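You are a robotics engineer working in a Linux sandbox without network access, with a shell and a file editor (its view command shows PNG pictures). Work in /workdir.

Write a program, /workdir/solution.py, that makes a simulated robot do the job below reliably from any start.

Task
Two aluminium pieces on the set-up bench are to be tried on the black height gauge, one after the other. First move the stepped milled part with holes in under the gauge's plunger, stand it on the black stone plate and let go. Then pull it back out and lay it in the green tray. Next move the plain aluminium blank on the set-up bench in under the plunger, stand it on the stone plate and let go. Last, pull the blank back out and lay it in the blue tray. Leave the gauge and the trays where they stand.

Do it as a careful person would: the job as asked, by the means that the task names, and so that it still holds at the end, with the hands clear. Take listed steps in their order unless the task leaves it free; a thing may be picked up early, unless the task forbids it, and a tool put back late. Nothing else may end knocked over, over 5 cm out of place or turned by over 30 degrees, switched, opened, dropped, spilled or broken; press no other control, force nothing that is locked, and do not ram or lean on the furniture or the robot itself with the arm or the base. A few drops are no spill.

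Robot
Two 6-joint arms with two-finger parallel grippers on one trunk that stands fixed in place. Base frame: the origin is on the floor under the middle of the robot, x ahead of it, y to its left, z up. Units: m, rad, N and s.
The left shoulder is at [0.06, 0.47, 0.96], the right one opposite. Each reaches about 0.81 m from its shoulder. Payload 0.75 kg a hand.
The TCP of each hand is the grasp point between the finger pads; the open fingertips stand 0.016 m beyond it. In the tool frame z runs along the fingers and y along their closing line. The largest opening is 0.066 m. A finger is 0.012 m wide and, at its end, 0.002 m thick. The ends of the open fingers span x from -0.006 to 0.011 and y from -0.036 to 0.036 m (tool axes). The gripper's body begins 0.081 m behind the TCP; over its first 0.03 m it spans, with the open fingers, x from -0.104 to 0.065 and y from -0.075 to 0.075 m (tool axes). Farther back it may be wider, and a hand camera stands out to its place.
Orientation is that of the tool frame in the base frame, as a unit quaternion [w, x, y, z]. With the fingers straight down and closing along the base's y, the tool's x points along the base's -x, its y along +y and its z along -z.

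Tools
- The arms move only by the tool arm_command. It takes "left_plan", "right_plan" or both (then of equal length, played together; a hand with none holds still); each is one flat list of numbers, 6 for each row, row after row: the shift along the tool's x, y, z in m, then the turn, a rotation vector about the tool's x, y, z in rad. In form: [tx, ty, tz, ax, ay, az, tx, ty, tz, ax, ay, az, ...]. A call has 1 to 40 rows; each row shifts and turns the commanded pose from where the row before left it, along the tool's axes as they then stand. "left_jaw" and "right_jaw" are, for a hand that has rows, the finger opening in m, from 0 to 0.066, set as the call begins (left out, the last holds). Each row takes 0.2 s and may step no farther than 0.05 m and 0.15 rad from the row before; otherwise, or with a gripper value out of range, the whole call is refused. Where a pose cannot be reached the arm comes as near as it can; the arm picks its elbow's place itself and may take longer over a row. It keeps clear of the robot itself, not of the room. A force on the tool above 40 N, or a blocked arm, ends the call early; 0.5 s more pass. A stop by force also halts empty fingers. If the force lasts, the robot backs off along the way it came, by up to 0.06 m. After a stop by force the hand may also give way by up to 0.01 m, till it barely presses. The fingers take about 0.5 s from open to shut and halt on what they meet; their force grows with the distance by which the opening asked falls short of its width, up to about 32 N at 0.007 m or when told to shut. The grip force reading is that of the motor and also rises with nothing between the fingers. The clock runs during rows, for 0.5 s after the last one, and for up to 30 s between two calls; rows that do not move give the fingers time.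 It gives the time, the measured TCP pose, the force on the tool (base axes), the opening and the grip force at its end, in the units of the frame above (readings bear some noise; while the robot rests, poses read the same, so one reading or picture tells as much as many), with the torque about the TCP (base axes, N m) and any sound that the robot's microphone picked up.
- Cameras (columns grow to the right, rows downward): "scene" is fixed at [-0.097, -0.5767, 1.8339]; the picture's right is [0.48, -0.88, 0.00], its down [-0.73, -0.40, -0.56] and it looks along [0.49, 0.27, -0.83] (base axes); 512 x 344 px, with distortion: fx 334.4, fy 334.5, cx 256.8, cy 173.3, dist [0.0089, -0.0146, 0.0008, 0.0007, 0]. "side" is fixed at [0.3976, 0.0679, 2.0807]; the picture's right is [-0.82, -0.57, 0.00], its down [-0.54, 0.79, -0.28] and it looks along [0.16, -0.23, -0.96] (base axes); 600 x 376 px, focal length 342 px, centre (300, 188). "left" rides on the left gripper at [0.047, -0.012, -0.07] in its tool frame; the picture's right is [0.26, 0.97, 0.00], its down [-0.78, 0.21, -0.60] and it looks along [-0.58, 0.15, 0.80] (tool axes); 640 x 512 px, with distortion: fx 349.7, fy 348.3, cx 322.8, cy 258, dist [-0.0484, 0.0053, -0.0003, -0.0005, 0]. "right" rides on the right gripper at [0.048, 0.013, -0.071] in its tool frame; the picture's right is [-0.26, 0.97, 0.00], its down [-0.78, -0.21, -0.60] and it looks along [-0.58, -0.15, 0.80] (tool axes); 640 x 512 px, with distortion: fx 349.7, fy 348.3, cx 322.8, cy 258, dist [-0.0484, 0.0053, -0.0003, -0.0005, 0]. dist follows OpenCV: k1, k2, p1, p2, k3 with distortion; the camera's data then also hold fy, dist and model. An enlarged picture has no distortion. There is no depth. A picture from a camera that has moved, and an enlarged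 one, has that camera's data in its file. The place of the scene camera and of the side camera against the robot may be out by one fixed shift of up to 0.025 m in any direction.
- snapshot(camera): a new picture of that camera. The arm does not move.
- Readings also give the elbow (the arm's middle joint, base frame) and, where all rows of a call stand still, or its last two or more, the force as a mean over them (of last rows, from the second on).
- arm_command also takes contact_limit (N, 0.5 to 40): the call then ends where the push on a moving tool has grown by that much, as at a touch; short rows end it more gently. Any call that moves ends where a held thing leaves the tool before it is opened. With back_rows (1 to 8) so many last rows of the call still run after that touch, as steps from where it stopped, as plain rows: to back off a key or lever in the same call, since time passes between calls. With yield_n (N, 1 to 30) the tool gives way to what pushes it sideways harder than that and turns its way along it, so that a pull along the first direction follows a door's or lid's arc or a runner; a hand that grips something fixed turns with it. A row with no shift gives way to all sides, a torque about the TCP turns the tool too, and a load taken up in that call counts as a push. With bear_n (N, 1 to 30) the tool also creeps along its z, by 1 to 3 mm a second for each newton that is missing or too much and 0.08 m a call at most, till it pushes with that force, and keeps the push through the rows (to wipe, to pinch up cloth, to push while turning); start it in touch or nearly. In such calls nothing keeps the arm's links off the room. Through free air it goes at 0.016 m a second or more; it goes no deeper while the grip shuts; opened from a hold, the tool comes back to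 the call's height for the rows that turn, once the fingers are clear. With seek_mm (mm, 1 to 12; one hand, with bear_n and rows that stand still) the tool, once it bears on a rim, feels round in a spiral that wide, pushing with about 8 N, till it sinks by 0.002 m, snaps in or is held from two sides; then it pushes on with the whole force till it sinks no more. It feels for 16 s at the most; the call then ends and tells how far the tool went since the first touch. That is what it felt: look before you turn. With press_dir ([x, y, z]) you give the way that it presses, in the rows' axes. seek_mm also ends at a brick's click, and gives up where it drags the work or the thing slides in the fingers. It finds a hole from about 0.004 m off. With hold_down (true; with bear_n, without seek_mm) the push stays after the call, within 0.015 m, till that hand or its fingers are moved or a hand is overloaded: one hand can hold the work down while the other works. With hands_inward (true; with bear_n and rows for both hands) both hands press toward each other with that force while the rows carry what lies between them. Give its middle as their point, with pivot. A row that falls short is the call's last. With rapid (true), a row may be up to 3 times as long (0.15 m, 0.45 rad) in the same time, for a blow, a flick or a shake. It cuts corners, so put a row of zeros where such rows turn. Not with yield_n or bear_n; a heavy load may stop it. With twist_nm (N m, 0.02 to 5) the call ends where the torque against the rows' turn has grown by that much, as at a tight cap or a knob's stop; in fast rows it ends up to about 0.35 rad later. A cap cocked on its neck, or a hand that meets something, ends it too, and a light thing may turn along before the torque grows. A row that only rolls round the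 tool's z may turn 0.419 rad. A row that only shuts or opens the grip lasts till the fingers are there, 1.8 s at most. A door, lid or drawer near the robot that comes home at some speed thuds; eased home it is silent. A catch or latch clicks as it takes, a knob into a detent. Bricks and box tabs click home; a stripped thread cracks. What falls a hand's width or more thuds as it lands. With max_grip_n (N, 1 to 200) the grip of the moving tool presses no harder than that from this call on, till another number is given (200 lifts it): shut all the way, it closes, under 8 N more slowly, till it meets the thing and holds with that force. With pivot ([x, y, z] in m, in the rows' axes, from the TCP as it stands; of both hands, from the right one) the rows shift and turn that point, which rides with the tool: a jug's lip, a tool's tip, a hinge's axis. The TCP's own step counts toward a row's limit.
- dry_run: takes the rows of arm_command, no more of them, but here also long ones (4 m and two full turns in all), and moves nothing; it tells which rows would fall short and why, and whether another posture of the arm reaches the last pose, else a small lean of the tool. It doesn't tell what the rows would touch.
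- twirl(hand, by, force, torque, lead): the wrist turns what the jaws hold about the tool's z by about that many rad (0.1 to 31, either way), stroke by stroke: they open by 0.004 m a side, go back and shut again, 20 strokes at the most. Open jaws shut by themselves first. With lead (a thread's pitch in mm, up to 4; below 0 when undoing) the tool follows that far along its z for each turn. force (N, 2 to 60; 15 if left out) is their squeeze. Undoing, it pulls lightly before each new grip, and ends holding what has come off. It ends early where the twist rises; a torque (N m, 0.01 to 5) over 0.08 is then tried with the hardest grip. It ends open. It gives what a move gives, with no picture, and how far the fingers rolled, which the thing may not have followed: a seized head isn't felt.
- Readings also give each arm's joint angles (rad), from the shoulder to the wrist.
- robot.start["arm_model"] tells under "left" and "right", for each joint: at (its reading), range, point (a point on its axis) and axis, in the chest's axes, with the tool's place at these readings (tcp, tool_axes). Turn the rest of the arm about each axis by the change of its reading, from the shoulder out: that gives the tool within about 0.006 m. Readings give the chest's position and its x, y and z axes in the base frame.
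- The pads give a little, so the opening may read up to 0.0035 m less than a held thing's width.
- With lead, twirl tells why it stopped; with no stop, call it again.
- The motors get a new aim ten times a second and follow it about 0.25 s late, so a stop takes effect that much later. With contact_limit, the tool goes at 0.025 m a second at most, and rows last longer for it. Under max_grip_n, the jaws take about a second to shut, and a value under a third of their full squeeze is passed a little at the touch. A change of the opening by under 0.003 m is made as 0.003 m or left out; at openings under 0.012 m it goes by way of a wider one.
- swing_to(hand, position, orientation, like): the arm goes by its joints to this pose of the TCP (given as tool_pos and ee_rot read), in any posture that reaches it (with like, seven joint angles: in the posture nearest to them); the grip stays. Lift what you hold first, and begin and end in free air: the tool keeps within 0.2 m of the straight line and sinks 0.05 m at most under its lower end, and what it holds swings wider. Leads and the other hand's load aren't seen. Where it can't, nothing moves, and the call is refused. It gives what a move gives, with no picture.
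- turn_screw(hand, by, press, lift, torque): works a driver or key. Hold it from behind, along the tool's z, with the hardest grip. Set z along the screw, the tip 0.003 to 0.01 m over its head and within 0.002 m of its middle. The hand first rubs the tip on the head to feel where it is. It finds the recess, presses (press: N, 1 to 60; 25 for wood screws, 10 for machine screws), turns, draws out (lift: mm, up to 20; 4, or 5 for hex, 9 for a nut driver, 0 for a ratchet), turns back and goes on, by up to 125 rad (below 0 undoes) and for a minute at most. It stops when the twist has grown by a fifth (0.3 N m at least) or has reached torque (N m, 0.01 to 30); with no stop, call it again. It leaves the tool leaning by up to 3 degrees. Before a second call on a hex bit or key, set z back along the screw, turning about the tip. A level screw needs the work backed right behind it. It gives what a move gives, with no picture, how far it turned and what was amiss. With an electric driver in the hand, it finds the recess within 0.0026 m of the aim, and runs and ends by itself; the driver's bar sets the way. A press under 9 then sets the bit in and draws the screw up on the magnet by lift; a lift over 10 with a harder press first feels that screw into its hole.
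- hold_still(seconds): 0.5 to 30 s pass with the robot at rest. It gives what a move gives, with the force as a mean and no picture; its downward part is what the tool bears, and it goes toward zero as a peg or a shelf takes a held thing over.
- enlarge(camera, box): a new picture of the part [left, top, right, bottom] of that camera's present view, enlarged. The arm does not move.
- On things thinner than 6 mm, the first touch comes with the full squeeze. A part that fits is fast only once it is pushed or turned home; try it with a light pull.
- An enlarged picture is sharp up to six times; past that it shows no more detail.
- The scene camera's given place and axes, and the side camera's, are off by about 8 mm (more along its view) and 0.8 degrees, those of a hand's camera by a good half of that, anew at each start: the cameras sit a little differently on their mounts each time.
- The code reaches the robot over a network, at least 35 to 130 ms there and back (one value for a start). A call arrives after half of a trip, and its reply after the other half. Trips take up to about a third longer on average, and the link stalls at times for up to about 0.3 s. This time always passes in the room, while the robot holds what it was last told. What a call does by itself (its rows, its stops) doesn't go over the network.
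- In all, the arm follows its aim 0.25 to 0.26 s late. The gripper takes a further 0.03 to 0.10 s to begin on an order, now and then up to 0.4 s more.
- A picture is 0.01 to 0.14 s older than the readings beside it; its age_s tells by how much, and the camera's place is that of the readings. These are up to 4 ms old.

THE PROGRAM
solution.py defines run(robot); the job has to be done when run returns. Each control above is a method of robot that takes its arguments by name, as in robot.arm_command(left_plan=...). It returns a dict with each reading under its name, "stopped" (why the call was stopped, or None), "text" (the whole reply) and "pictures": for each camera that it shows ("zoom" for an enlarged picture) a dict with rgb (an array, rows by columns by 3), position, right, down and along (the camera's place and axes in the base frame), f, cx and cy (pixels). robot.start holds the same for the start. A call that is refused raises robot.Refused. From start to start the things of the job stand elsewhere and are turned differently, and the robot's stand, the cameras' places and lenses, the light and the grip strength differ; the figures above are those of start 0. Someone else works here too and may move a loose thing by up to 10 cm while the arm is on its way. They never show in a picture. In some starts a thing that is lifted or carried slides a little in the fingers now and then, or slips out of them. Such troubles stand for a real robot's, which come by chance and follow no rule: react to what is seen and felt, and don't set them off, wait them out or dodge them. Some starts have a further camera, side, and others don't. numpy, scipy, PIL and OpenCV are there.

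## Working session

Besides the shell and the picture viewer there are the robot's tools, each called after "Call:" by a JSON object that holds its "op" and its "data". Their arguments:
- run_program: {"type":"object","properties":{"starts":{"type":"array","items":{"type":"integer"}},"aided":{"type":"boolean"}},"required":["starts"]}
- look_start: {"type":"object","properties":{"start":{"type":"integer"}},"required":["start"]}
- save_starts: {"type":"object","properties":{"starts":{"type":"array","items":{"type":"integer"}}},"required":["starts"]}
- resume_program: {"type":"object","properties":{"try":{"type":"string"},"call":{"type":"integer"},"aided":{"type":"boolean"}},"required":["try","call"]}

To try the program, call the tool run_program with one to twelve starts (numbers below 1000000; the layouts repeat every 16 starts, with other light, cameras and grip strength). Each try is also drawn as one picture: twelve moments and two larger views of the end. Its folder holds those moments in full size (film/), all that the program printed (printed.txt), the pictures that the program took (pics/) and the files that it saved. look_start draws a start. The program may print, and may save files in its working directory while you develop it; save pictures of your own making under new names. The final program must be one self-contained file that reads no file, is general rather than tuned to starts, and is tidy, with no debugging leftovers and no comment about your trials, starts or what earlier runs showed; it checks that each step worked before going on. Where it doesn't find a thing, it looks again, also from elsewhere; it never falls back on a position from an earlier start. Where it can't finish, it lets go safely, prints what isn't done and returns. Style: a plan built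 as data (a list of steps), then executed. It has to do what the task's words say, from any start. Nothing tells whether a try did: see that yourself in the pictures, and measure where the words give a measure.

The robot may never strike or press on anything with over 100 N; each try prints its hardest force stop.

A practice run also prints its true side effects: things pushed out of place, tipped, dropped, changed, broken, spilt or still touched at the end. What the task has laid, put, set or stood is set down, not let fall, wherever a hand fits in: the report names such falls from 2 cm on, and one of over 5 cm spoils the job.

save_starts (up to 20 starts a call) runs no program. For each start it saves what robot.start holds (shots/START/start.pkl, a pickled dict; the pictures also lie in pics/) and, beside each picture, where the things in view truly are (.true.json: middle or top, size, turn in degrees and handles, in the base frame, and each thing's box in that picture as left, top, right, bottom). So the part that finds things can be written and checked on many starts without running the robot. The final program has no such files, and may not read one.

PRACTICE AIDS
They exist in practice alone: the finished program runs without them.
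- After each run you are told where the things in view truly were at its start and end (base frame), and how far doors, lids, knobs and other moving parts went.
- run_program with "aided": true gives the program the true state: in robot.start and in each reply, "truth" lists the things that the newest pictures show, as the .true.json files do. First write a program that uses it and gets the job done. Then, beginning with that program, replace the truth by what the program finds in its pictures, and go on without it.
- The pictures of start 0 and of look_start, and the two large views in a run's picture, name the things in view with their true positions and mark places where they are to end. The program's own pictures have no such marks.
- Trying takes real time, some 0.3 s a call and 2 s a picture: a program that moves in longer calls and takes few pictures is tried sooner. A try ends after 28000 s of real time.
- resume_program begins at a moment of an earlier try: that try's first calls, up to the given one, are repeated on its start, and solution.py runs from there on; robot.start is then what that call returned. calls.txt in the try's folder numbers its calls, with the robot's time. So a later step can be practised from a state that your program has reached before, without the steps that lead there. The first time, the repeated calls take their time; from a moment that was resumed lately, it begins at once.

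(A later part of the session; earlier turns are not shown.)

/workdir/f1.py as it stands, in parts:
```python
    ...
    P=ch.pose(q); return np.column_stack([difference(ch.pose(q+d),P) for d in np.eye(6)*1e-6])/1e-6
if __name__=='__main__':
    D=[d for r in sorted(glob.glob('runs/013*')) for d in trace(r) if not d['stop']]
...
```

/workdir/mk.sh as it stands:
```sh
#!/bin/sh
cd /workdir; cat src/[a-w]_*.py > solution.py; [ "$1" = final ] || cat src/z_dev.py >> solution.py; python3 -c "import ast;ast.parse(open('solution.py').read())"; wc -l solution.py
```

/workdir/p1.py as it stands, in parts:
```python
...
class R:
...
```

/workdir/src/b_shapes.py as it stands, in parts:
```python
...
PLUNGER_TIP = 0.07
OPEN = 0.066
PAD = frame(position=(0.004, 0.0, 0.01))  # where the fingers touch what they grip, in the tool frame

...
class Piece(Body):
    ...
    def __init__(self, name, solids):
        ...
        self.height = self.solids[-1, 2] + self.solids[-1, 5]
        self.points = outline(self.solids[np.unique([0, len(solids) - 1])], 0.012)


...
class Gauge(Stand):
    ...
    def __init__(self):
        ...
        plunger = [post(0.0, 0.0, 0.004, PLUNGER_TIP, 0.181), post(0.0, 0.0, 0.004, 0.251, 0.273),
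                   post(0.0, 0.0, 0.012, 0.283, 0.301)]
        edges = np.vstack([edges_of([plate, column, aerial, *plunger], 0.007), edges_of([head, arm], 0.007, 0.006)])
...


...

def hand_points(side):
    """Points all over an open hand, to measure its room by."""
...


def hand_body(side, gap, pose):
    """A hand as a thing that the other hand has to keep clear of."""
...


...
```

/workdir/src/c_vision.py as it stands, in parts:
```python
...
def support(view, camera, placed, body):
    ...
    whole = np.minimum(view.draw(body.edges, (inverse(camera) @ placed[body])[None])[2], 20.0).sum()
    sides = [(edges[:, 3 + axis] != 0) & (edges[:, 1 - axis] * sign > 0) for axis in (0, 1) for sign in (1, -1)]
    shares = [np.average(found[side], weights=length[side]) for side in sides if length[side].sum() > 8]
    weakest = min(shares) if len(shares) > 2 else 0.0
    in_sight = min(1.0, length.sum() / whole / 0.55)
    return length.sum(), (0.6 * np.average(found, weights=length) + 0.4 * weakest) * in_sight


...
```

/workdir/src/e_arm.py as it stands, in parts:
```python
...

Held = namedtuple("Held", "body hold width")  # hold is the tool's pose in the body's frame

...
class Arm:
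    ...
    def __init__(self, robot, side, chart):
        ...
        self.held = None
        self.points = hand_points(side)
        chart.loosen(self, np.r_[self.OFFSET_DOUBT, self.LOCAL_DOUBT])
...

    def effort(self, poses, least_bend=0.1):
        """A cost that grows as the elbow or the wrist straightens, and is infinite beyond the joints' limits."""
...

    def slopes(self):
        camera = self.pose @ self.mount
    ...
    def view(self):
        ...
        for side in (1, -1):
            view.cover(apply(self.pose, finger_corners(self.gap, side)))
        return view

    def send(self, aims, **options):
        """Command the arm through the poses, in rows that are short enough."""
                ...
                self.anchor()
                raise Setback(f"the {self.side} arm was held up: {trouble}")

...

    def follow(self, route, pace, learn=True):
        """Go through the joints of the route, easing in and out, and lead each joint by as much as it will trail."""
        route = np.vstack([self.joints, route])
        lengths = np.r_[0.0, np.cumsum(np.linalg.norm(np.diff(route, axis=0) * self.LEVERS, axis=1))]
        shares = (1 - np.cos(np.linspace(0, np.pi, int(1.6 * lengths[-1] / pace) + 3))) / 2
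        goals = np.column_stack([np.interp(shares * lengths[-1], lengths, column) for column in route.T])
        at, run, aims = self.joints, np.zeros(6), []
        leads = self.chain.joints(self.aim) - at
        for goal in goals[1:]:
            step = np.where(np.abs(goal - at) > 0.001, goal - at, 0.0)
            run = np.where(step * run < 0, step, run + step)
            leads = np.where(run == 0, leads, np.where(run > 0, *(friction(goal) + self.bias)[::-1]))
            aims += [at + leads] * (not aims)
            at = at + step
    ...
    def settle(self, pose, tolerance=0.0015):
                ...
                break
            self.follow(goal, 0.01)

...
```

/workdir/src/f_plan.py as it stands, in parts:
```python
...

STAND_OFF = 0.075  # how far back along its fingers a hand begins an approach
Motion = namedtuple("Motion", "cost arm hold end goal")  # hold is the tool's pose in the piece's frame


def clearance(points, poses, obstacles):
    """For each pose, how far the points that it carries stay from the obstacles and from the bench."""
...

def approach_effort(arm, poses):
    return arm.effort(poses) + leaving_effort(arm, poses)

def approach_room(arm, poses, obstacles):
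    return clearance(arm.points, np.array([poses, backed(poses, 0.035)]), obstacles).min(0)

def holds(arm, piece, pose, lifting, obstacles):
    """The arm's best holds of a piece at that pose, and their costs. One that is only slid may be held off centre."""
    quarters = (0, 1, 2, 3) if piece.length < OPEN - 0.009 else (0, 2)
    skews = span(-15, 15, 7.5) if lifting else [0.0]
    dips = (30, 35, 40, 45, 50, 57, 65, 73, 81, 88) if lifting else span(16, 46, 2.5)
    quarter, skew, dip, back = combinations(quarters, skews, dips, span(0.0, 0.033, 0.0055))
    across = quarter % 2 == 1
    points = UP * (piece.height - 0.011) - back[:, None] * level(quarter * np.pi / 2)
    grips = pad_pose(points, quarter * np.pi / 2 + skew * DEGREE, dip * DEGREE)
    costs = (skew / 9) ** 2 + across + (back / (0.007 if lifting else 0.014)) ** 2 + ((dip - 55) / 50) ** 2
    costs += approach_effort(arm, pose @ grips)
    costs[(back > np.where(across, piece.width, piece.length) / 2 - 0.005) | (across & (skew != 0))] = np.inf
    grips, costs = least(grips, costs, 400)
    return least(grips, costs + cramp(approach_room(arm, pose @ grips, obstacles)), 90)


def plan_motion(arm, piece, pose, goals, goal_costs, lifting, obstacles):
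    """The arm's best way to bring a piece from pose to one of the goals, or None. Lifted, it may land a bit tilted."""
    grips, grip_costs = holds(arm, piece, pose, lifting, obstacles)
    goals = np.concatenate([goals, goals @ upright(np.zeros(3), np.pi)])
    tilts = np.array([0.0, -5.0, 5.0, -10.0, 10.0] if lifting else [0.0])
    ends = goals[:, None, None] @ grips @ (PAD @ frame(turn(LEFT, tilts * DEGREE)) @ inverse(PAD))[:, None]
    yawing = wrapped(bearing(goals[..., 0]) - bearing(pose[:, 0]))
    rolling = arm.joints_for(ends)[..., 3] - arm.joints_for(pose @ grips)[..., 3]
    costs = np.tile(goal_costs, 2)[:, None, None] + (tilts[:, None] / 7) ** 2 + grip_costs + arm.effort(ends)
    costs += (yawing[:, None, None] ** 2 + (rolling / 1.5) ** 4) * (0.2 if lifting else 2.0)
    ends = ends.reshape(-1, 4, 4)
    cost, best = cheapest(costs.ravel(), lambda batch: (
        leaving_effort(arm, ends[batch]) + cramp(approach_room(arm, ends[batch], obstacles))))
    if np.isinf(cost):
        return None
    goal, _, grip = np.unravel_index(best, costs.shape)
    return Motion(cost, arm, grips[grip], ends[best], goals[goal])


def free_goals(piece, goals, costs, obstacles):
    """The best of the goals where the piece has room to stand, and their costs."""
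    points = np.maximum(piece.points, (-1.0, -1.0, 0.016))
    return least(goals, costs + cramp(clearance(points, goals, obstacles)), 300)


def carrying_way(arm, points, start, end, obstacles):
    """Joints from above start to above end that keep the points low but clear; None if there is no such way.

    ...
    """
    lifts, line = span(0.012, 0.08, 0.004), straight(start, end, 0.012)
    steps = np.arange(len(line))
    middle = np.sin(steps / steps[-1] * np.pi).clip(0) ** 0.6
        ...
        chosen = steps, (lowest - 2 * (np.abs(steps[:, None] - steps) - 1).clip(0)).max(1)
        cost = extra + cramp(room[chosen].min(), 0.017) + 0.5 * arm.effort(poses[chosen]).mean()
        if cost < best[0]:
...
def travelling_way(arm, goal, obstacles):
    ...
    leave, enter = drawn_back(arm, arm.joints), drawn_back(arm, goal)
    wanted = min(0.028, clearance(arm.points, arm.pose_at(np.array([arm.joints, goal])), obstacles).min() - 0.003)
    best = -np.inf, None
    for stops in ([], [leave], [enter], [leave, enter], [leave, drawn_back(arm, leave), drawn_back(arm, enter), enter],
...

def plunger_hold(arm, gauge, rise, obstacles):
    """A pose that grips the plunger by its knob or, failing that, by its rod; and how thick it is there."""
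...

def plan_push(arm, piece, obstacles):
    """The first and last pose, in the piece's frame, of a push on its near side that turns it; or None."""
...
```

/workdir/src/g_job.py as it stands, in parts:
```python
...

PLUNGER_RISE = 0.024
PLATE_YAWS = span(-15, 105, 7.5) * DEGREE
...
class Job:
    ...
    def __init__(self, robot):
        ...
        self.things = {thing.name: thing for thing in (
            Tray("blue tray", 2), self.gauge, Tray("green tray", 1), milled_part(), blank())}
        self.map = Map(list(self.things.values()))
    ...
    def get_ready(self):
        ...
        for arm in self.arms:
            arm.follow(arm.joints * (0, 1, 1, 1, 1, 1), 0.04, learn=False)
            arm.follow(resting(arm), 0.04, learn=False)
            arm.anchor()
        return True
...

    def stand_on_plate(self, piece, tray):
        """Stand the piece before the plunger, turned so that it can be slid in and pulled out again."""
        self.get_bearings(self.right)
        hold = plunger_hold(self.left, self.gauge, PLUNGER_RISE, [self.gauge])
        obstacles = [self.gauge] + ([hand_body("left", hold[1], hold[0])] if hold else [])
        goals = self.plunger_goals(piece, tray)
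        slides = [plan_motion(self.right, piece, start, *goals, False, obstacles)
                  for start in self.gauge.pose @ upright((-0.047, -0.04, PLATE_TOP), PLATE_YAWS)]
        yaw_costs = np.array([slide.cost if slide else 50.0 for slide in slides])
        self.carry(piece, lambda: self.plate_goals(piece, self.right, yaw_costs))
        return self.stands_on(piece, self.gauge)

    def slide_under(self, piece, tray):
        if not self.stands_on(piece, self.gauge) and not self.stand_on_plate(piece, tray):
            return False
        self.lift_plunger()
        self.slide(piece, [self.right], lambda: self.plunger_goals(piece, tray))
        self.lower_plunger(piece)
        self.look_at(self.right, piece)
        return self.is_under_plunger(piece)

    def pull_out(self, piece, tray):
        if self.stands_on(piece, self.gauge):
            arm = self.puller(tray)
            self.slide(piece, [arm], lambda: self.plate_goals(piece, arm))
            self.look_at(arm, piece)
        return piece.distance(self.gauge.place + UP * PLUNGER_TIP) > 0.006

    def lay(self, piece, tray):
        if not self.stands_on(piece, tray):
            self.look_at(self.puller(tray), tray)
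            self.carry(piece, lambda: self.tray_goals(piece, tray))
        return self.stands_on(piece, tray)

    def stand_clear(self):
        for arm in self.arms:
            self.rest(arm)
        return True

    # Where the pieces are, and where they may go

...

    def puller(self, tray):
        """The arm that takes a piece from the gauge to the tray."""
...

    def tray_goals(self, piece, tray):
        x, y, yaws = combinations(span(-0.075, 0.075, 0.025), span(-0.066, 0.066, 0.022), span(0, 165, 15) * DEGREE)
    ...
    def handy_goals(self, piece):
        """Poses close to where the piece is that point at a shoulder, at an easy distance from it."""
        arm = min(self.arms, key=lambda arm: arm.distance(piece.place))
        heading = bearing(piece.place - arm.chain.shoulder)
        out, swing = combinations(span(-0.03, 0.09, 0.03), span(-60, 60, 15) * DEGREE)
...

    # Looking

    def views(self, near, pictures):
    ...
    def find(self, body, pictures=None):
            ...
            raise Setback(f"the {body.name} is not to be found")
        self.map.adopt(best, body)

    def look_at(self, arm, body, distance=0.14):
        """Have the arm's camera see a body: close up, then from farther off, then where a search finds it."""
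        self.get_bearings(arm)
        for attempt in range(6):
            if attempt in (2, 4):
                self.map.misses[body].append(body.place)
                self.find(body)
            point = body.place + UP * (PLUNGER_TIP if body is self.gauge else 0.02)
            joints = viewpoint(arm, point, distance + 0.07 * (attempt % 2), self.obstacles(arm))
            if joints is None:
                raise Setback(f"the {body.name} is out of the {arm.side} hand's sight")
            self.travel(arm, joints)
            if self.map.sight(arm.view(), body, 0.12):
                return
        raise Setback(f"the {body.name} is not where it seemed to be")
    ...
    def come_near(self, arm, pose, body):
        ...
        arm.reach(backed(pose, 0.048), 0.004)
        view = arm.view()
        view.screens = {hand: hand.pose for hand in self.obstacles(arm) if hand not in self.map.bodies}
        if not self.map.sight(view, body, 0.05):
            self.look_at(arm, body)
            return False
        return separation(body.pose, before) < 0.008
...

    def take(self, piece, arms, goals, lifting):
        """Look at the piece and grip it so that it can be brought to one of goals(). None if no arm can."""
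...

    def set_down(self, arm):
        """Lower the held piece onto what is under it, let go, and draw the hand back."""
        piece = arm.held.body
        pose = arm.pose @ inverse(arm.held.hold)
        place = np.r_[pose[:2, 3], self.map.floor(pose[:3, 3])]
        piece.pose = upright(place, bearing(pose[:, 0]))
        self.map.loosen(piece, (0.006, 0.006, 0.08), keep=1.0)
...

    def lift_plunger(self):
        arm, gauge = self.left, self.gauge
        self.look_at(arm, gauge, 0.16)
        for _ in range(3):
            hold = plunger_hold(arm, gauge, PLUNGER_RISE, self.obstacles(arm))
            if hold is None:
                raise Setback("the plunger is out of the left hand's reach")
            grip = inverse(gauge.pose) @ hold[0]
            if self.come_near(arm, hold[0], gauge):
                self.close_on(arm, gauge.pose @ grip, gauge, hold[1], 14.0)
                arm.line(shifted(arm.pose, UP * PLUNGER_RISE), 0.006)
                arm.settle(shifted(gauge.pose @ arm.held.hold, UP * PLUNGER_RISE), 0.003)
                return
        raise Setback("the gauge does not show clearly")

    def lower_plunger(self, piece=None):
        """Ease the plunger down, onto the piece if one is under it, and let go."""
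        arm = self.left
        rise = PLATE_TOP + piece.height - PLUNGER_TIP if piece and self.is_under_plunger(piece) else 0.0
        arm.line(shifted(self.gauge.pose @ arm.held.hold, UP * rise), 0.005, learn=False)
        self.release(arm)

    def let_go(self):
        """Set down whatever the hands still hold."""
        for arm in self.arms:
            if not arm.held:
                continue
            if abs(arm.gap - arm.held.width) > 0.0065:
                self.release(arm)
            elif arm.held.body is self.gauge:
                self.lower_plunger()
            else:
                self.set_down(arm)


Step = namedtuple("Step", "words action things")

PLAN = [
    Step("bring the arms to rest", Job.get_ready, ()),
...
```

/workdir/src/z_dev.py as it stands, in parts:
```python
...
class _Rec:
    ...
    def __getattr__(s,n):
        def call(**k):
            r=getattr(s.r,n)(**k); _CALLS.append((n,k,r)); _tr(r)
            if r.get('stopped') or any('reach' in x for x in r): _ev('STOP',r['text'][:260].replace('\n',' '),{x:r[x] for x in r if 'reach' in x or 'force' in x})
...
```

```bash
cd /workdir; mkdir -p old2; cp src/*.py old2/; python3 - <<'E'
import re
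def sub(f,a,b,n=1):
    s=open(f).read(); assert s.count(a)>=1,(f,a); s=s.replace(a,b) if n==0 else s.replace(a,b,n); open(f,'w').write(s)
def between(f,a,b,new):
    s=open(f).read(); i=s.index(a); j=s.index(b,i) if b else len(s); open(f,'w').write(s[:i]+new+s[j:])
B='src/b_shapes.py'
sub(B,"""        self.points = outline(self.solids[np.unique([0, len(solids) - 1])], 0.012)
""","""        self.mass = 2700 * np.prod(2 * self.solids[:, 3:6], axis=1).sum()
        self.points = outline(self.solids[np.unique([0, len(solids) - 1])], 0.012)
""")
between(B,"def hand_points","def hand_body",'''def hand_points(side, gap):
    """Points all over a hand, to measure its room by."""
    solids = hand_solids(side)
    blades = finger_edges(gap, ((0, 3), (1, 4), (2, 5), (3, 6), (0, 5)), 0.009)[:, :3]
    corners = [finger_corners(gap, side) for side in (1, -1)]
    return np.vstack([outline(solids[:3], 0.012), outline(solids[3:], 0.03), blades, *corners])


''')
C='src/c_vision.py'
between(C,"    sides = [(edges[:, 3 + axis]","    in_sight =",'''    sides = [(edges[:, 3 + axis] != 0) & (edges[:, 1 - axis] * sign > 0) for axis in (0, 1) for sign in (1, -1)]
    corners = [(edges[:, 5] != 0) & (edges[:, :2] * (x, y) > 0).all(1) for x in (1, -1) for y in (1, -1)]
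    sides, corners = ([part for part in parts if length[part].sum() > 8] for parts in (sides, corners))
    shares = [np.average(found[part], weights=length[part]) for part in sides + corners * (len(sides) < 3)]
    weakest = min(shares) if len(shares) > 2 else 0.0
''')
E_='src/e_arm.py'
sub(E_,'''Held = namedtuple''','''class Overload(Setback):
    """An arm has stopped because of the force on it."""


Held = namedtuple''')
sub(E_,"hand_points(side)","hand_points(side, OPEN)")
between(E_,"    def effort","    def slopes",'''    def effort(self, poses, load=0.0, least_bend=0.1):
        """A cost that grows as the elbow or the wrist straightens, and is infinite beyond the joints' limits."""
        joints = self.joints_for(poses, least_bend)
        cost = (np.maximum(0.75 - joints[..., 2], 0) / 0.35) ** 2 + (np.maximum(0.5 - joints[..., 4], 0) / 0.25) ** 2
        cost += load * (np.maximum(0.9 - joints[..., 2], 0) / 0.1) ** 2
        return np.where(((joints > self.LOW) & (joints < self.HIGH)).all(-1), cost, np.inf)

''')
sub(E_,'''            view.cover(apply(self.pose, finger_corners(self.gap, side)))
''','''            view.cover(apply(self.pose, finger_corners(self.gap, side)))
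        if self.held:
            view.cover(apply(self.pose @ inverse(self.held.hold), self.held.body.points), 8)
''')
sub(E_,'''                raise Setback(f"the {self.side} arm was held up: {trouble}")''','''                raise (Overload if "force" in trouble else Setback)(f"the {self.side} arm was held up: {trouble}")''')
sub(E_,'''    def follow(self, route, pace, learn=True):
        """Go through the joints of the route, easing in and out, and lead each joint by as much as it will trail."""
''','''    def follow(self, route, pace, learn=True):
        """Go through the joints of the route. A stretched arm may read its own friction as a bump; it tries on."""
        for tries_left in (2, 1, 0):
            try:
                return self.drive(route, pace, learn)
            except Overload:
                if not tries_left or self.joints[2] > 0.85:
                    raise
                route = route[np.linalg.norm((route - self.joints) * self.LEVERS, axis=1).argmin():]

    def drive(self, route, pace, learn):
        """Command the route, easing in and out, and lead each joint by as much as it will trail."""
''')
sub(E_,"            self.follow(goal, 0.01)","            self.follow(goal[None], 0.01)")
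F='src/f_plan.py'
between(F,"Motion = namedtuple","def clearance",'''Motion = namedtuple("Motion", "cost arm hold width way goal", defaults=(np.inf,) + (None,) * 5)


''')
between(F,"def approach_effort","def approach_room",'''def approach_effort(arm, poses, load=0.0):
    return arm.effort(poses, load) + leaving_effort(arm, poses)


''')
between(F,"def holds","def free_goals",'''def holds(arm, piece, pose, lifting, obstacles):
    """The arm's best holds of a piece at that pose, and their costs. One that is only slid may be held off centre."""
    quarters = (0, 1, 2, 3) if piece.length < OPEN - 0.009 else (0, 2)
    skews = span(-15, 15, 7.5) if lifting else [0.0]
    dips = (20, 25, 30, 35, 40, 45, 50, 57, 65, 73, 81, 88) if lifting else span(16, 46, 2.5)
    quarter, skew, dip, back = combinations(quarters, skews, dips, span(0.0, 0.033, 0.0055))
    across = quarter % 2 == 1
    points = UP * (piece.height - 0.011) - back[:, None] * level(quarter * np.pi / 2)
    grips = pad_pose(points, quarter * np.pi / 2 + skew * DEGREE, dip * DEGREE)
    costs = (skew / 9) ** 2 + across + (back / (0.007 if lifting else 0.022)) ** 2 + ((dip - 55) / 50) ** 2
    costs += approach_effort(arm, pose @ grips, piece.mass * lifting)
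    costs[(back > np.where(across, piece.width, piece.length) / 2 - 0.005) | (across & (skew != 0))] = np.inf
    grips, costs = least(grips, costs, 400)
    return least(grips, costs + cramp(approach_room(arm, pose @ grips, obstacles)), 90)


def plan_motion(arm, piece, pose, routes, route_costs, lifting, obstacles):
    """The arm's best Motion to bring a piece from pose along one of the routes. Lifted, it may land a bit tilted.

    A route is a row of poses of the piece. The Motion's hold is the tool's pose in the piece's frame, width is the
    opening that this takes, and way holds the tool's poses along the route.
    """
    grips, grip_costs = holds(arm, piece, pose, lifting, obstacles)
    routes = np.concatenate([routes, routes @ upright(np.zeros(3), np.pi)])
    tilts = np.array([0.0, -5.0, 5.0, -10.0, 10.0] if lifting else [0.0])
    tilted = grips @ (PAD @ frame(turn(LEFT, tilts * DEGREE)) @ inverse(PAD))[:, None]
    ways = routes[:, None, None] @ tilted[:, :, None]
    yawing = wrapped(bearing(routes[:, -1, :, 0]) - bearing(pose[:, 0]))
    rolling = np.abs(arm.joints_for(ways)[..., 3] - arm.joints_for(pose @ grips)[:, 3:4]).max(-1)
    costs = np.tile(route_costs, 2)[:, None, None] + (tilts[:, None] / 7) ** 2 + grip_costs
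    costs += arm.effort(ways, piece.mass * lifting).max(-1)
    costs += (yawing[:, None, None] ** 2 + (rolling / 1.5) ** 4) * (0.2 if lifting else 2.0)
    across = np.abs(grips[:, 1, 1]) < 0.7
    if routes.shape[1] > 1:
        costs[..., across] = np.inf
    ways, shut = ways.reshape(-1, *routes.shape[1:]), hand_points(arm.side, piece.width)

    def surcharge(batch):
        room = np.minimum(approach_room(arm, ways[batch, -1], obstacles),
                          clearance(shut, ways[batch, :-1], obstacles).min(1, initial=np.inf))
        return leaving_effort(arm, ways[batch, -1]) + cramp(room)

    cost, best = cheapest(costs.ravel(), surcharge)
    if np.isinf(cost):
        return Motion()
    route, _, grip = np.unravel_index(best, costs.shape)
    return Motion(cost, arm, grips[grip], piece.length if across[grip] else piece.width, ways[best], routes[route, -1])


def best_of(motions):
    return min(motions, key=lambda motion: motion.cost)


def tipping_routes(piece, pose, goals, costs, gauge):
    """Routes from pose to the goals on which a piece lifts the plunger by itself, and their costs.

    Tipped about a long edge of its foot, it has one edge of its top lower than the plunger's tip. It is brought
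    beside the plunger, tipped, moved sideways till that edge is beyond the tip, and righted.
    """
    foot = piece.solids[0, 4]
    corner = np.array([0.0, piece.width / 2 - foot, piece.height])
    angles = span(0, 80, 1) * DEGREE
    steepest = angles[np.argmax((turn(AHEAD, -angles) @ corner)[:, 2] < PLUNGER_TIP - PLATE_TOP - 0.004)]
    behind = np.array([0.5, 0.25, 0.0, 0.0, 0.0, 0.0]) * (piece.length + 0.02)
    beyond = np.array([-0.016, -0.016, -0.015, 0.008, 0.011, piece.width / 2])
    tipped = turn(AHEAD, -steepest * np.array([0.0, 0.5, 1.0, 1.0, 0.5, 0.0]))
    pivots = np.c_[-behind, beyond - (tipped @ corner)[:, 1], np.zeros(6)]
    route, mirror = frame(tipped, pivots) @ frame(position=-LEFT * foot), np.diag([1.0, -1.0, 1.0, 1.0])
    routes = np.concatenate([goals @ route, goals @ mirror @ route @ mirror])
    firsts = routes[:, 0, :3, 3]
    lead_in = shifted(pose, np.array([0.3, 0.6])[:, None, None] * (firsts - pose[:3, 3]))
    room = clearance(np.maximum(piece.points, (-1.0, -1.0, 0.016)), lead_in, [gauge]).min(0)
    costs = np.tile(costs, 2) + cramp(room, 0.01) + (np.linalg.norm(firsts - pose[:3, 3], axis=1) / 0.05) ** 2
    return least(routes, costs, 60)


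''')
between(F,"def free_goals","def carrying_way",'''def free_goals(piece, goals, costs, obstacles):
    """The best of the goals where the piece has room to stand, as routes of one pose, and their costs."""
    points = np.maximum(piece.points, (-1.0, -1.0, 0.016))
    return least(goals[:, None], costs + cramp(clearance(points, goals, obstacles)), 300)


''')
sub(F,"def carrying_way(arm, points, start, end, obstacles):","def carrying_way(arm, end, obstacles):")
sub(F,'"""Joints from above start to above end that keep the points low but clear; None if there is no such way.','"""Joints from above the hand to above end that keep it and its piece low but clear; None if there are none.')
sub(F,'''    lifts, line = span(0.012, 0.08, 0.004), straight(start, end, 0.012)
''','''    piece = arm.held.body
    points = np.vstack([arm.points, apply(inverse(arm.held.hold), piece.points)])
    lifts, line = span(0.012, 0.08, 0.004), straight(arm.pose, end, 0.012)
''')
sub(F,"0.5 * arm.effort(poses[chosen]).mean()","0.5 * arm.effort(poses[chosen], piece.mass).mean()")
sub(F,'''    wanted = min(0.028, clearance(arm.points, arm.pose_at(np.array([arm.joints, goal])), obstacles).min() - 0.003)
''','''    wanted = min(0.028, clearance(arm.points, arm.pose_at(np.array([arm.joints, goal])), obstacles).min() - 0.003)
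''')
between(F,"def plunger_hold","def plan_push",'''def plunger_hold(arm, gauge, obstacles):
    """A pose that grips the plunger by its knob and from which it can be lifted; None if there is none."""
    heading, dip = combinations(span(-60, 60, 4), span(2, 38, 4))
    poses = backed(pad_pose(gauge.place + UP * KNOB_HEIGHT, heading * DEGREE, dip * DEGREE), -0.002)
    ends = np.array([poses, shifted(poses, UP * PLUNGER_RISE)])
    costs = approach_effort(arm, ends).mean(0) + (dip / 40) ** 2
    cost, best = cheapest(costs, lambda batch: cramp(approach_room(arm, ends[:, batch], obstacles).min(0), 0.018))
    return poses[best] if np.isfinite(cost) else None


''')
sub(F,"STAND_OFF = 0.075  # how far back along its fingers a hand begins an approach\n","STAND_OFF = 0.075  # how far back along its fingers a hand begins an approach\nPLUNGER_RISE = 0.024\n")
sub(B,"OPEN = 0.066\n","KNOB_HEIGHT, KNOB_WIDTH = 0.292, 0.024\nOPEN = 0.066\n")
sub(B,"post(0.0, 0.0, 0.012, 0.283, 0.301)]","post(0.0, 0.0, KNOB_WIDTH / 2, KNOB_HEIGHT - 0.009, KNOB_HEIGHT + 0.009)]")

G='src/g_job.py'
between(G,"PLUNGER_RISE = 0.024","STRIP =",'''PLATE_YAWS = span(-67.5, 105, 7.5) * DEGREE
TIPPING_COST = 15.0  # tipping a piece in under the plunger is for where the left hand cannot lift that
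''')
between(G,"    def stand_on_plate","    def stand_clear",'''    def stand_on_plate(self, piece, tray):
        """Stand the piece before the plunger, turned so that it can be slid in and pulled out again."""
        self.get_bearings(self.right)
        starts = self.gauge.pose @ upright((-0.05, -0.042, PLATE_TOP), PLATE_YAWS)
        yaw_costs = np.minimum([entry.cost for entry in self.plan_entries(piece, tray, starts)], 60.0)
        self.carry(piece, lambda: self.plate_goals(piece, self.right, yaw_costs))
        return self.stands_on(piece, self.gauge)

    def slide_under(self, piece, tray):
        """Slide the piece in while the left hand holds the plunger up, or else tip it in."""
        if self.is_under_plunger(piece):
            return True
        entry = self.plan_entries(piece, tray, [piece.pose])[0] if self.stands_on(piece, self.gauge) else Motion()
        if np.isinf(entry.cost):
            self.stand_on_plate(piece, tray)
            return False
        if len(entry.way) == 1:
            self.lift_plunger()
        self.slide(piece, lambda: self.plan_entries(piece, tray, [piece.pose], tipping=not self.left.held,
                                                    helped=bool(self.left.held))[0])
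        if self.left.held:
            self.lower_plunger()
        self.look_at(entry.arm, piece)
        return self.is_under_plunger(piece)

    def pull_out(self, piece, tray):
        if self.stands_on(piece, self.gauge):
            arm = self.puller(tray)
            self.slide(piece, lambda: plan_motion(arm, piece, piece.pose, *self.plate_goals(piece, arm), False,
                                                  self.obstacles(arm, piece)))
            self.look_at(arm, piece)
        return piece.distance(self.gauge.place + UP * PLUNGER_TIP) > 0.006

    def lay(self, piece, tray):
        if not self.stands_on(piece, tray):
            self.look_at(self.puller(tray), tray)
            self.carry(piece, lambda: self.tray_goals(piece, tray))
        return self.stands_on(piece, tray)

''')
between(G,"    def puller","    def tray_goals",'''    def nearest_arm(self, body):
        return min(self.arms, key=lambda arm: arm.distance(body.place))

    def puller(self, tray):
        """The arm that takes a piece from the gauge to the tray."""
        return self.nearest_arm(tray if self.left.distance(self.gauge.place) < 0.8 else self.gauge)

    def plunger_goals(self, piece, tray):
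        """Poses of the piece under the plunger, best if central and if it is easy to pull out again."""
        yaw, short = combinations(span(-60, 85, 5) * DEGREE, span(0.0, piece.length / 2 - 0.012, 0.006))
        goals = self.gauge.pose @ upright(UP * PLATE_TOP - short[:, None] * level(yaw), yaw)
        pulls = [holds(self.puller(tray), piece, goal, False, [self.gauge])[1].min(initial=np.inf) for goal in goals]
        return least(goals[:, None], pulls + (short / 0.01) ** 2, len(goals))

    def plate_goals(self, piece, arm, yaw_costs=np.zeros(len(PLATE_YAWS))):
        """Poses on the plate that are clear of the plunger, toward the arm's side."""
        x, y, turns = combinations(span(-0.06, -0.02, 0.008), span(-0.05, 0.06, 0.008), range(len(PLATE_YAWS)))
        goals = self.gauge.pose @ upright(np.c_[x, y, np.full(len(x), PLATE_TOP)], PLATE_YAWS[turns])
        places = goals[:, :3, 3]
        beyond = arm.distance(places) - min(arm.distance(self.gauge.place) - 0.06, 0.71)
        costs = (np.maximum(0.028 - self.gauge.margin(places), 0) / 0.009) ** 2 + (beyond / 0.02) ** 2
        return free_goals(piece, goals, costs + yaw_costs[turns], self.map.placed(but=piece))

''')
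sub(G,"        arm = min(self.arms, key=lambda arm: arm.distance(piece.place))\n","        arm = self.nearest_arm(piece)\n",0)
sub(G,"    # Looking\n",'''    def plan_entries(self, piece, tray, starts, helped=True, tipping=True):
        """For each start on the plate, the best Motion in under the plunger: with the left hand's help, or tipping."""
        gauge, goals = self.gauge, self.plunger_goals(piece, tray)
        entries = [Motion()] * len(starts)
        hold = self.left.pose if self.left.held else plunger_hold(self.left, gauge, [gauge])
        if helped and hold is not None:
            obstacles = [gauge, hand_body("left", KNOB_WIDTH, hold)]
            entries = [plan_motion(self.right, piece, start, *goals, False, obstacles) for start in starts]
        if tipping and best_of(entries).cost > TIPPING_COST:
            for i, start in enumerate(starts):
                routes, costs = tipping_routes(piece, start, *goals, gauge)
                entries[i] = best_of([entries[i], plan_motion(self.nearest_arm(gauge), piece, start, routes,
                                                              costs + TIPPING_COST, False, self.map.placed(but=piece))])
        return entries

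    def plan_carry(self, piece, pose, goals):
        return best_of(plan_motion(arm, piece, pose, *goals, True, self.obstacles(arm, piece)) for arm in self.arms)

    # Looking
''')
sub(G,'''        self.map.adopt(best, body)

    def look_at''','''        self.map.adopt(best, body)
        if isinstance(body, Piece):
            self.map.loosen(body, (0.015, 0.015, 0.1))

    def hand_view(self, arm):
        view = arm.view()
        view.screens = {hand: hand.pose for hand in self.obstacles(arm) if hand not in self.map.bodies}
        return view

    def glance(self, arm):
        """With a piece in the hand, let the gauge show where that hand is, if it is in plain view."""
        fit = self.map.fit(self.hand_view(arm), {self.gauge: self.gauge.pose})
        if fit.overall - fit.strain > SURE:
            self.map.learn(fit)

    def look_at''')
sub(G,'''        self.get_bearings(arm)
        for attempt in range(6):''','''        self.get_bearings(arm)
        if isinstance(body, Piece):
            self.map.loosen(body, (0.004, 0.004, 0.03), keep=1.0)
        for attempt in range(6):''')
sub(G,"self.map.sight(arm.view(), body, 0.12)","self.map.sight(self.hand_view(arm), body, 0.12)")
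between(G,"        view = arm.view()\n        view.screens = {hand: hand.pose for hand in self.obstacles(arm) if hand not in self.map.bodies}\n        if not","            self.look_at(arm, body)\n            return False","        if not self.map.sight(self.hand_view(arm), body, 0.05):\n")
sub(G,"            arm.follow(arm.joints * (0, 1, 1, 1, 1, 1), 0.04, learn=False)\n            arm.follow(resting(arm), 0.04, learn=False)\n","            for joints in (arm.joints * (0, 1, 1, 1, 1, 1), resting(arm)):\n                arm.follow(joints[None], 0.04, learn=False)\n")
between(G,"    def take(","    def set_down",'''    def take(self, piece, plan, force):
        """Look at the piece and grip it for the Motion that plan() gives; None if it gives none."""
        self.look_at(plan().arm or self.nearest_arm(piece), piece)
        for _ in range(4):
            motion = plan()
            if motion.arm is None:
                return None
            if self.come_near(motion.arm, piece.pose @ motion.hold, piece):
                self.close_on(motion.arm, piece.pose @ motion.hold, piece, motion.width, force(motion))
                return motion
        raise Setback(f"the {piece.name} does not keep its place")

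    def slide(self, piece, plan):
        """Slide the piece over the plate, with a glance at the gauge when half way."""
        motion = self.take(piece, plan, lambda motion: GENTLE if len(motion.way) == 1 else FIRM)
        if motion is None:
            raise Setback(f"no hand can slide the {piece.name}")
        arm, way = motion.arm, motion.way
        if len(way) == 1:
            way = [nudged(arm.pose, difference(way[0], arm.pose) / 2), way[0]]
        for i, pose in enumerate(way, 1):
            arm.line(pose, 0.008)
            if i == len(way) // 2:
                self.glance(arm)
                arm.settle(pose, 0.003)
        arm.settle(way[-1], 0.002)
        self.set_down(arm)

    def carry(self, piece, goals):
        """Carry the piece to one of goals(); where that is hard or out of the question, first to a handier pose."""
        detours = []

        def plan():
            wanted = goals()
            direct = self.plan_carry(piece, piece.pose, wanted)
            if direct.cost > wanted[1].min(initial=np.inf) + 6:
                detour = self.plan_carry(piece, piece.pose, self.handy_goals(piece))
                onward = self.plan_carry(piece, detour.goal, wanted) if detour.arm else Motion()
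                if detour.cost + onward.cost + 3 * len(detours) <= direct.cost:
                    detours.append(detour)
                    return detour
            return direct

        for _ in range(5):
            motion = self.take(piece, plan, lambda motion: FIRM)
            if motion is None:
                self.nudge(piece)
                continue
            self.lift_over(motion.arm, motion.way[-1])
            self.look_at(motion.arm, piece)
            if not any(motion is detour for detour in detours):
                return
        raise Setback(f"the {piece.name} cannot be turned so that a hand can carry it")

    def lift_over(self, arm, end):
        way = carrying_way(arm, end, self.obstacles(arm, arm.held.body))
        if way is None:
            raise Setback(f"there is no free way for the {arm.held.body.name}")
        arm.reach(arm.pose_at(way[0]), 0.003)
        for part in np.array_split(way[1:], len(way) // 7 + 1):
            arm.follow(part, 0.016)
        if self.gauge.margin(end[:3, 3]) > 0:
            self.glance(arm)
        arm.reach(shifted(end, UP * 0.006), 0.0025)
        self.set_down(arm)

''')
between(G,"    def lift_plunger","Step = namedtuple",'''    def lift_plunger(self):
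        arm, gauge = self.left, self.gauge
        self.look_at(arm, gauge, 0.16)
        for _ in range(3):
            hold = plunger_hold(arm, gauge, self.obstacles(arm))
            if hold is None:
                raise Setback("the plunger is out of the left hand's reach")
            grip = inverse(gauge.pose) @ hold
            if self.come_near(arm, hold, gauge):
                self.close_on(arm, gauge.pose @ grip, gauge, KNOB_WIDTH, GENTLE)
                arm.line(shifted(arm.pose, UP * PLUNGER_RISE), 0.006)
                arm.settle(shifted(gauge.pose @ arm.held.hold, UP * PLUNGER_RISE), 0.003)
                return
        raise Setback("the gauge does not show clearly")

    def lower_plunger(self):
        """Ease the plunger down, onto a piece if one is under it, and let go."""
        arm = self.left
        tops = [PLATE_TOP + body.height for body in self.map.placed()
                if isinstance(body, Piece) and self.is_under_plunger(body)]
        rise = max(tops + [PLUNGER_TIP]) - PLUNGER_TIP
        arm.line(shifted(self.gauge.pose @ arm.held.hold, UP * rise), 0.005, learn=False)
        self.release(arm)

    def let_go(self):
        """Set down whatever the hands still hold."""
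        for arm in self.arms:
            if not arm.held:
                continue
            if abs(arm.gap - arm.held.width) > 0.0065:
                self.release(arm)
            elif arm.held.body is self.gauge:
                self.lower_plunger()
            else:
                self.set_down(arm)


''')
sub(G,"STRIP =","GENTLE, FIRM = 14.0, 200.0  # grips\nSTRIP =")

Z='src/z_dev.py'
between(Z,"def _tk(","_wrap(Job,'take'",'''def _tk(m,n,J,piece,plan,force):
    dip=lambda P: np.degrees(np.arcsin(-P[2,2]))
    _ev('TAKE',piece.name,*([f"{len(m.way)}{m.arm.side[0]} c{m.cost:.0f} d{dip(m.hold):.0f}/{dip(m.way[-1]):.0f} h{np.degrees(wrapped(bearing(m.hold[:,2]),np.pi)):.0f} b{np.hypot(*(m.hold@PAD)[:2,3])*1e3:.0f} to {_f((m.goal[:3,3]-J.gauge.place)[:2])};{np.degrees(wrapped(bearing(m.goal[:,0]),np.pi)):.0f}"] if m else ['none']))
_gl=Job.glance
def _g(J,a):
    p=a.pose; _FITS.clear(); _gl(J,a); _ev('  glance',f'q{_FITS[-1].overall:.2f} jump '+_f((a.pose-p)[:3,3]) if _FITS else 'none',_rel(a.held.body,J.map),'est',_f((a.pose@inverse(a.held.hold))[:3,3]-J.gauge.place))
Job.glance=_g
''')
sub(Z,"_ev('STOP',r['text'][:260].replace('\\n',' '),{x:r[x] for x in r if 'reach' in x or 'force' in x})","_ev('STOP',str(r.get('stopped'))[:110],{x:r[x] for x in r if 'reach' in x},[r[s+'_joint angles'][3] for s in('right','left') if s+'_plan' in k or k.get('hand')==s])")
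E
cat > p2.py <<'E'
exec(open('p1.py').read())
# kinematic mock: checks planning only
rng=np.random.default_rng(0); OUT=[]
def follow(self,route,pace,learn=True):
    route=np.vstack([self.joints,route]); P=self.pose_at(np.linspace(route[:-1],route[1:],8)).reshape(-1,4,4)
    if all(b.pose is not None for b in J.map.bodies):
        ob=[b for b in J.obstacles(self) if not isinstance(b,Piece)]
        c=clearance(hand_points(self.side,self.gap),P,ob).min(); J.low=min(J.low,c)
    if self.held: J.bends+=list(route[:,2]); J.pitch=min(J.pitch,route[:,4].min())
    if not((route[1:]>Arm.LOW-.1)&(route[1:]<Arm.HIGH+.1)).all(): OUT.append(f'LIMIT{route[-1].round(2)}')
    self.joints=route[-1]
def jaw(self,o,f=200): self.gap=o or (self.held.width if self.held else 0)
Arm.follow=follow; Arm.jaw=jaw; Arm.anchor=lambda s:None; Arm.view=lambda s:type('V',(),{})()
Map.sight=lambda s,v,b,r:True; Job.glance=lambda s,a:None
def find(self,b,p=None): b.pose=T[b.name.split()[0]]; self.map.loosen(b,ANYWHERE)
Job.find=find
_take=Job.take
def take(self,piece,plan,force):
    m=_take(self,piece,plan,force); self.bends=[]; self.pitch=9
    if m:
        dip=lambda P: np.degrees(np.arcsin(-P[2,2])); g=m.goal[:3,3]; ref=min([self.gauge,self.things['green tray'],self.things['blue tray']],key=lambda b:np.linalg.norm(b.place-g)); pad=(m.hold@PAD)[:3,3]
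        kind='W' if len(m.way)>1 else 'C' if force(m)==FIRM else 'S'
        OUT.append(f"{kind}{m.arm.side[0]} c{m.cost:.0f} d{dip(m.hold):.0f}/{dip(m.way[-1]):.0f} h{np.degrees(wrapped(bearing(m.hold[:,2]),np.pi)):.0f} b{np.hypot(*pad[:2])*1e3:.0f} ({(g-ref.place)[0]*1e3:.0f},{(g-ref.place)[1]*1e3:.0f};{np.degrees(wrapped(bearing(m.goal[:,0]),np.pi)):.0f})")
    else: OUT.append('-')
    return m
Job.take=take
_sd=Job.set_down
def sd(self,arm):
    p=arm.held.body; _sd(self,arm); p.pose=slid(p.pose,rng.normal(size=3)*[.002,.002,.04]); b=self.bends; OUT[-1]+=f' m{self.low*1e3:.0f} e{b[0]:.2f}/{min(b):.2f}/{b[-1]:.2f} p{self.pitch:.2f}'.replace('0.','.'); self.low=1
Job.set_down=sd
_lp=Job.lift_plunger
def lp(self):
    _lp(self); OUT.append("P"); self.low=1
Job.lift_plunger=lp
_n=Job.nudge
def nudge(self,p):
    arm=self.right; push=plan_push(arm,p,self.obstacles(arm,p)); _n(self,p); OUT.append('NUDGE')
    a=push[0][:3,3]; d=push[1][:3,3]-a; p.pose=p.pose@upright(d*.25,np.sign(np.cross(a,d)[2])*.5)
Job.nudge=nudge
_i=Job.__init__
def init(self,r):
    global J; _i(self,r); J=self; self.low=1; self.bends=[]; self.pitch=9
Job.__init__=init
_p=print
def print(*a):
    if a[0]!='Done:': OUT.append(' '.join(map(str,a))[:70])
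    elif 'green' in a[1]: OUT.append('\n      ')
if __name__=='__main__':
  for s in map(int,sys.argv[1:]):
    st,T=load(s); OUT.clear(); t=time.time(); run(R(st)); _p(s,f'[{time.time()-t:.0f}s]',' | '.join(OUT),flush=True)
E
export OMP_NUM_THREADS=1 OPENBLAS_NUM_THREADS=1; python3 p2.py 0 1 10 > o1.txt 2>&1 & python3 p2.py 6 7 8 > o2.txt 2>&1; wait; cat o1.txt o2.txt
```

```text
0 [25s] Cr c21 d45/45 h-7 b0 (-44,-34;60) m15 e.77/.74/1.34 p.58 | Wr c19 d41/41 h0 b22 (-3,-5;60) m7 e1.39/.46/1.15 p.67 | Sr c0 d31/31 h0 b0 (-44,-34;60) m9 e1.17/1.17/1.43 p.68 | Cr c14 d30/30 h7 b11 (-48,-47;33) m7 e1.39/.34/.39 p.30 | 
       | Cr c18 d35/35 h0 b0 (-44,-34;-15) m17 e.81/.79/1.30 p.81 | Wr c17 d38/38 h0 b22 (-6,1;-5) m10 e1.31/.79/1.19 p.64 | Sr c0 d28/28 h0 b0 (-44,-34;-15) m10 e1.21/1.21/1.36 p.69 | Cr c0 d40/40 h0 b0 (0,0;-30) m16 e1.24/1.19/1.30 p.69
1 [16s] Cr c23 d45/45 h0 b0 (-44,-34;60) m15 e.83/.80/1.11 p.62 | Wr c22 d38/38 h0 b22 (-3,-5;60) m6 e1.31/.42/1.01 p.50 | Sl c3 d24/24 h-90 b6 (-44,46;67) m15 e.44/.44/.97 p.40 | Cl c2 d35/35 h-90 b0 (0,0;-66) m14 e.76/.73/1.33 p.56 | 
       | Cr c18 d45/45 h0 b0 (-44,-42;0) m15 e1.66/.99/1.03 p.79 | Wr c17 d36/36 h0 b16 (-6,-1;10) m10 e1.25/.63/1.00 p.51 | Sr c1 d28/28 h0 b0 (-52,-34;15) m14 e1.05/1.05/1.39 p.44 | Cr c0 d45/45 h0 b0 (0,0;-15) m17 e1.15/1.12/1.23 p.57
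10 [10s] Cr c2 d40/40 h0 b0 (-44,-34;67) m15 e.84/.82/.93 p.67 | P | Sr c2 d26/26 h0 b0 (0,0;70) m4 e1.08/.65/.65 p.61 | Sl c1 d26/26 h-90 b0 (-44,38;75) m1 e.70/.70/1.08 p.51 | Cl c1 d40/40 h-90 b0 (0,0;-75) m14 e.88/.85/1.28 p.63 | 
       | Cr c1 d45/45 h0 b0 (-52,-34;15) m17 e1.43/.87/.90 p.70 | P | Sr c1 d26/26 h0 b0 (0,0;15) m15 e1.24/.76/.77 p.45 | Sr c1 d26/26 h0 b0 (-52,-34;15) m1 e.75/.75/1.19 p.53 | Cr c0 d45/45 h0 b0 (0,0;0) m17 e.88/.85/1.21 p.51
6 [7s] Cr c21 d30/30 h-15 b6 (-60,-50;67) m12 e.77/.72/.75 p.34 | P | Sr c11 d26/26 h0 b22 (-12,-14;50) m16 e.73/.32/.33 p.41 | Sl c5 d31/31 h-90 b5 (-44,38;37) m1 e.89/.89/1.17 p.24 | Cl c3 d40/40 h-90 b6 (0,0;40) m9 e1.01/.95/1.22 p.55 | 
       | Cr c16 d30/25 h-8 b0 (-60,-50;68) m12 e.90/.70/.72 p.42 | P | Sr c8 d16/16 h0 b22 (-7,-10;55) m5 e.93/.40/.40 p.33 | Sr c8 d18/18 h0 b22 (-60,-50;68) m1 e.40/.40/.85 p.34 | Cr c4 d25/30 h-8 b6 (0,-0;60) m8 e.75/.73/.89 p.41
7 [12s] Cr c35 d30/25 h-90 b6 (-60,-50;-22) m11 e1.20/.59/.62 p.30 | Wl c23 d31/31 h0 b22 (-12,-2;10) | LIMIT[-0.7  0.9  1.3  2.4  0.6  2.5] | LIMIT[-0.7  0.8  1.2  1.6  0.5 -2.5] m6 e1.39/.93/.98 p.27 | Sl c0 d31/31 h0 b0 (-44,46;8) m8 e.88/.88/1.28 p.74 | Cl c0 d45/45 h0 b0 (0,0;30) m15 e1.12/1.10/1.24 p.68 | 
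       | Cr c36 d35/30 h15 b0 (-60,-50;22) m7 e.48/.45/.60 p.38 | P | Sr c11 d16/16 h0 b27 (-10,-7;35) m18 e.87/.36/.36 p.29 | Sr c12 d16/16 h0 b22 (-60,-50;22) m1 e.31/.31/.81 p.23 | Cr c6 d25/30 h7 b6 (-44,-0;0) m12 e.66/.63/1.15 p.40
8 [8s] Cr c11 d30/30 h-7 b0 (-52,-42;67) m12 e.76/.67/.70 p.45 | P | Sr c6 d16/16 h0 b22 (-3,-5;65) m3 e.89/.35/.35 p.53 | Sl c2 d16/16 h-90 b6 (-44,46;75) m1 e1.16/1.16/1.45 p.36 | Cl c1 d45/45 h-90 b0 (0,0;-61) m15 e1.08/1.05/1.34 p.57 | 
       | Cr c9 d30/25 h0 b0 (-60,-50;22) m12 e1.60/.82/.84 p.46 | P | Sr c5 d16/16 h0 b22 (-5,-3;25) m18 e1.11/.48/.48 p.41 | Sr c4 d16/16 h0 b16 (-52,-42;22) m1 e.39/.39/.96 p.44 | Cr c3 d25/30 h0 b0 (22,0;0) m8 e.72/.70/.84 p.45
```

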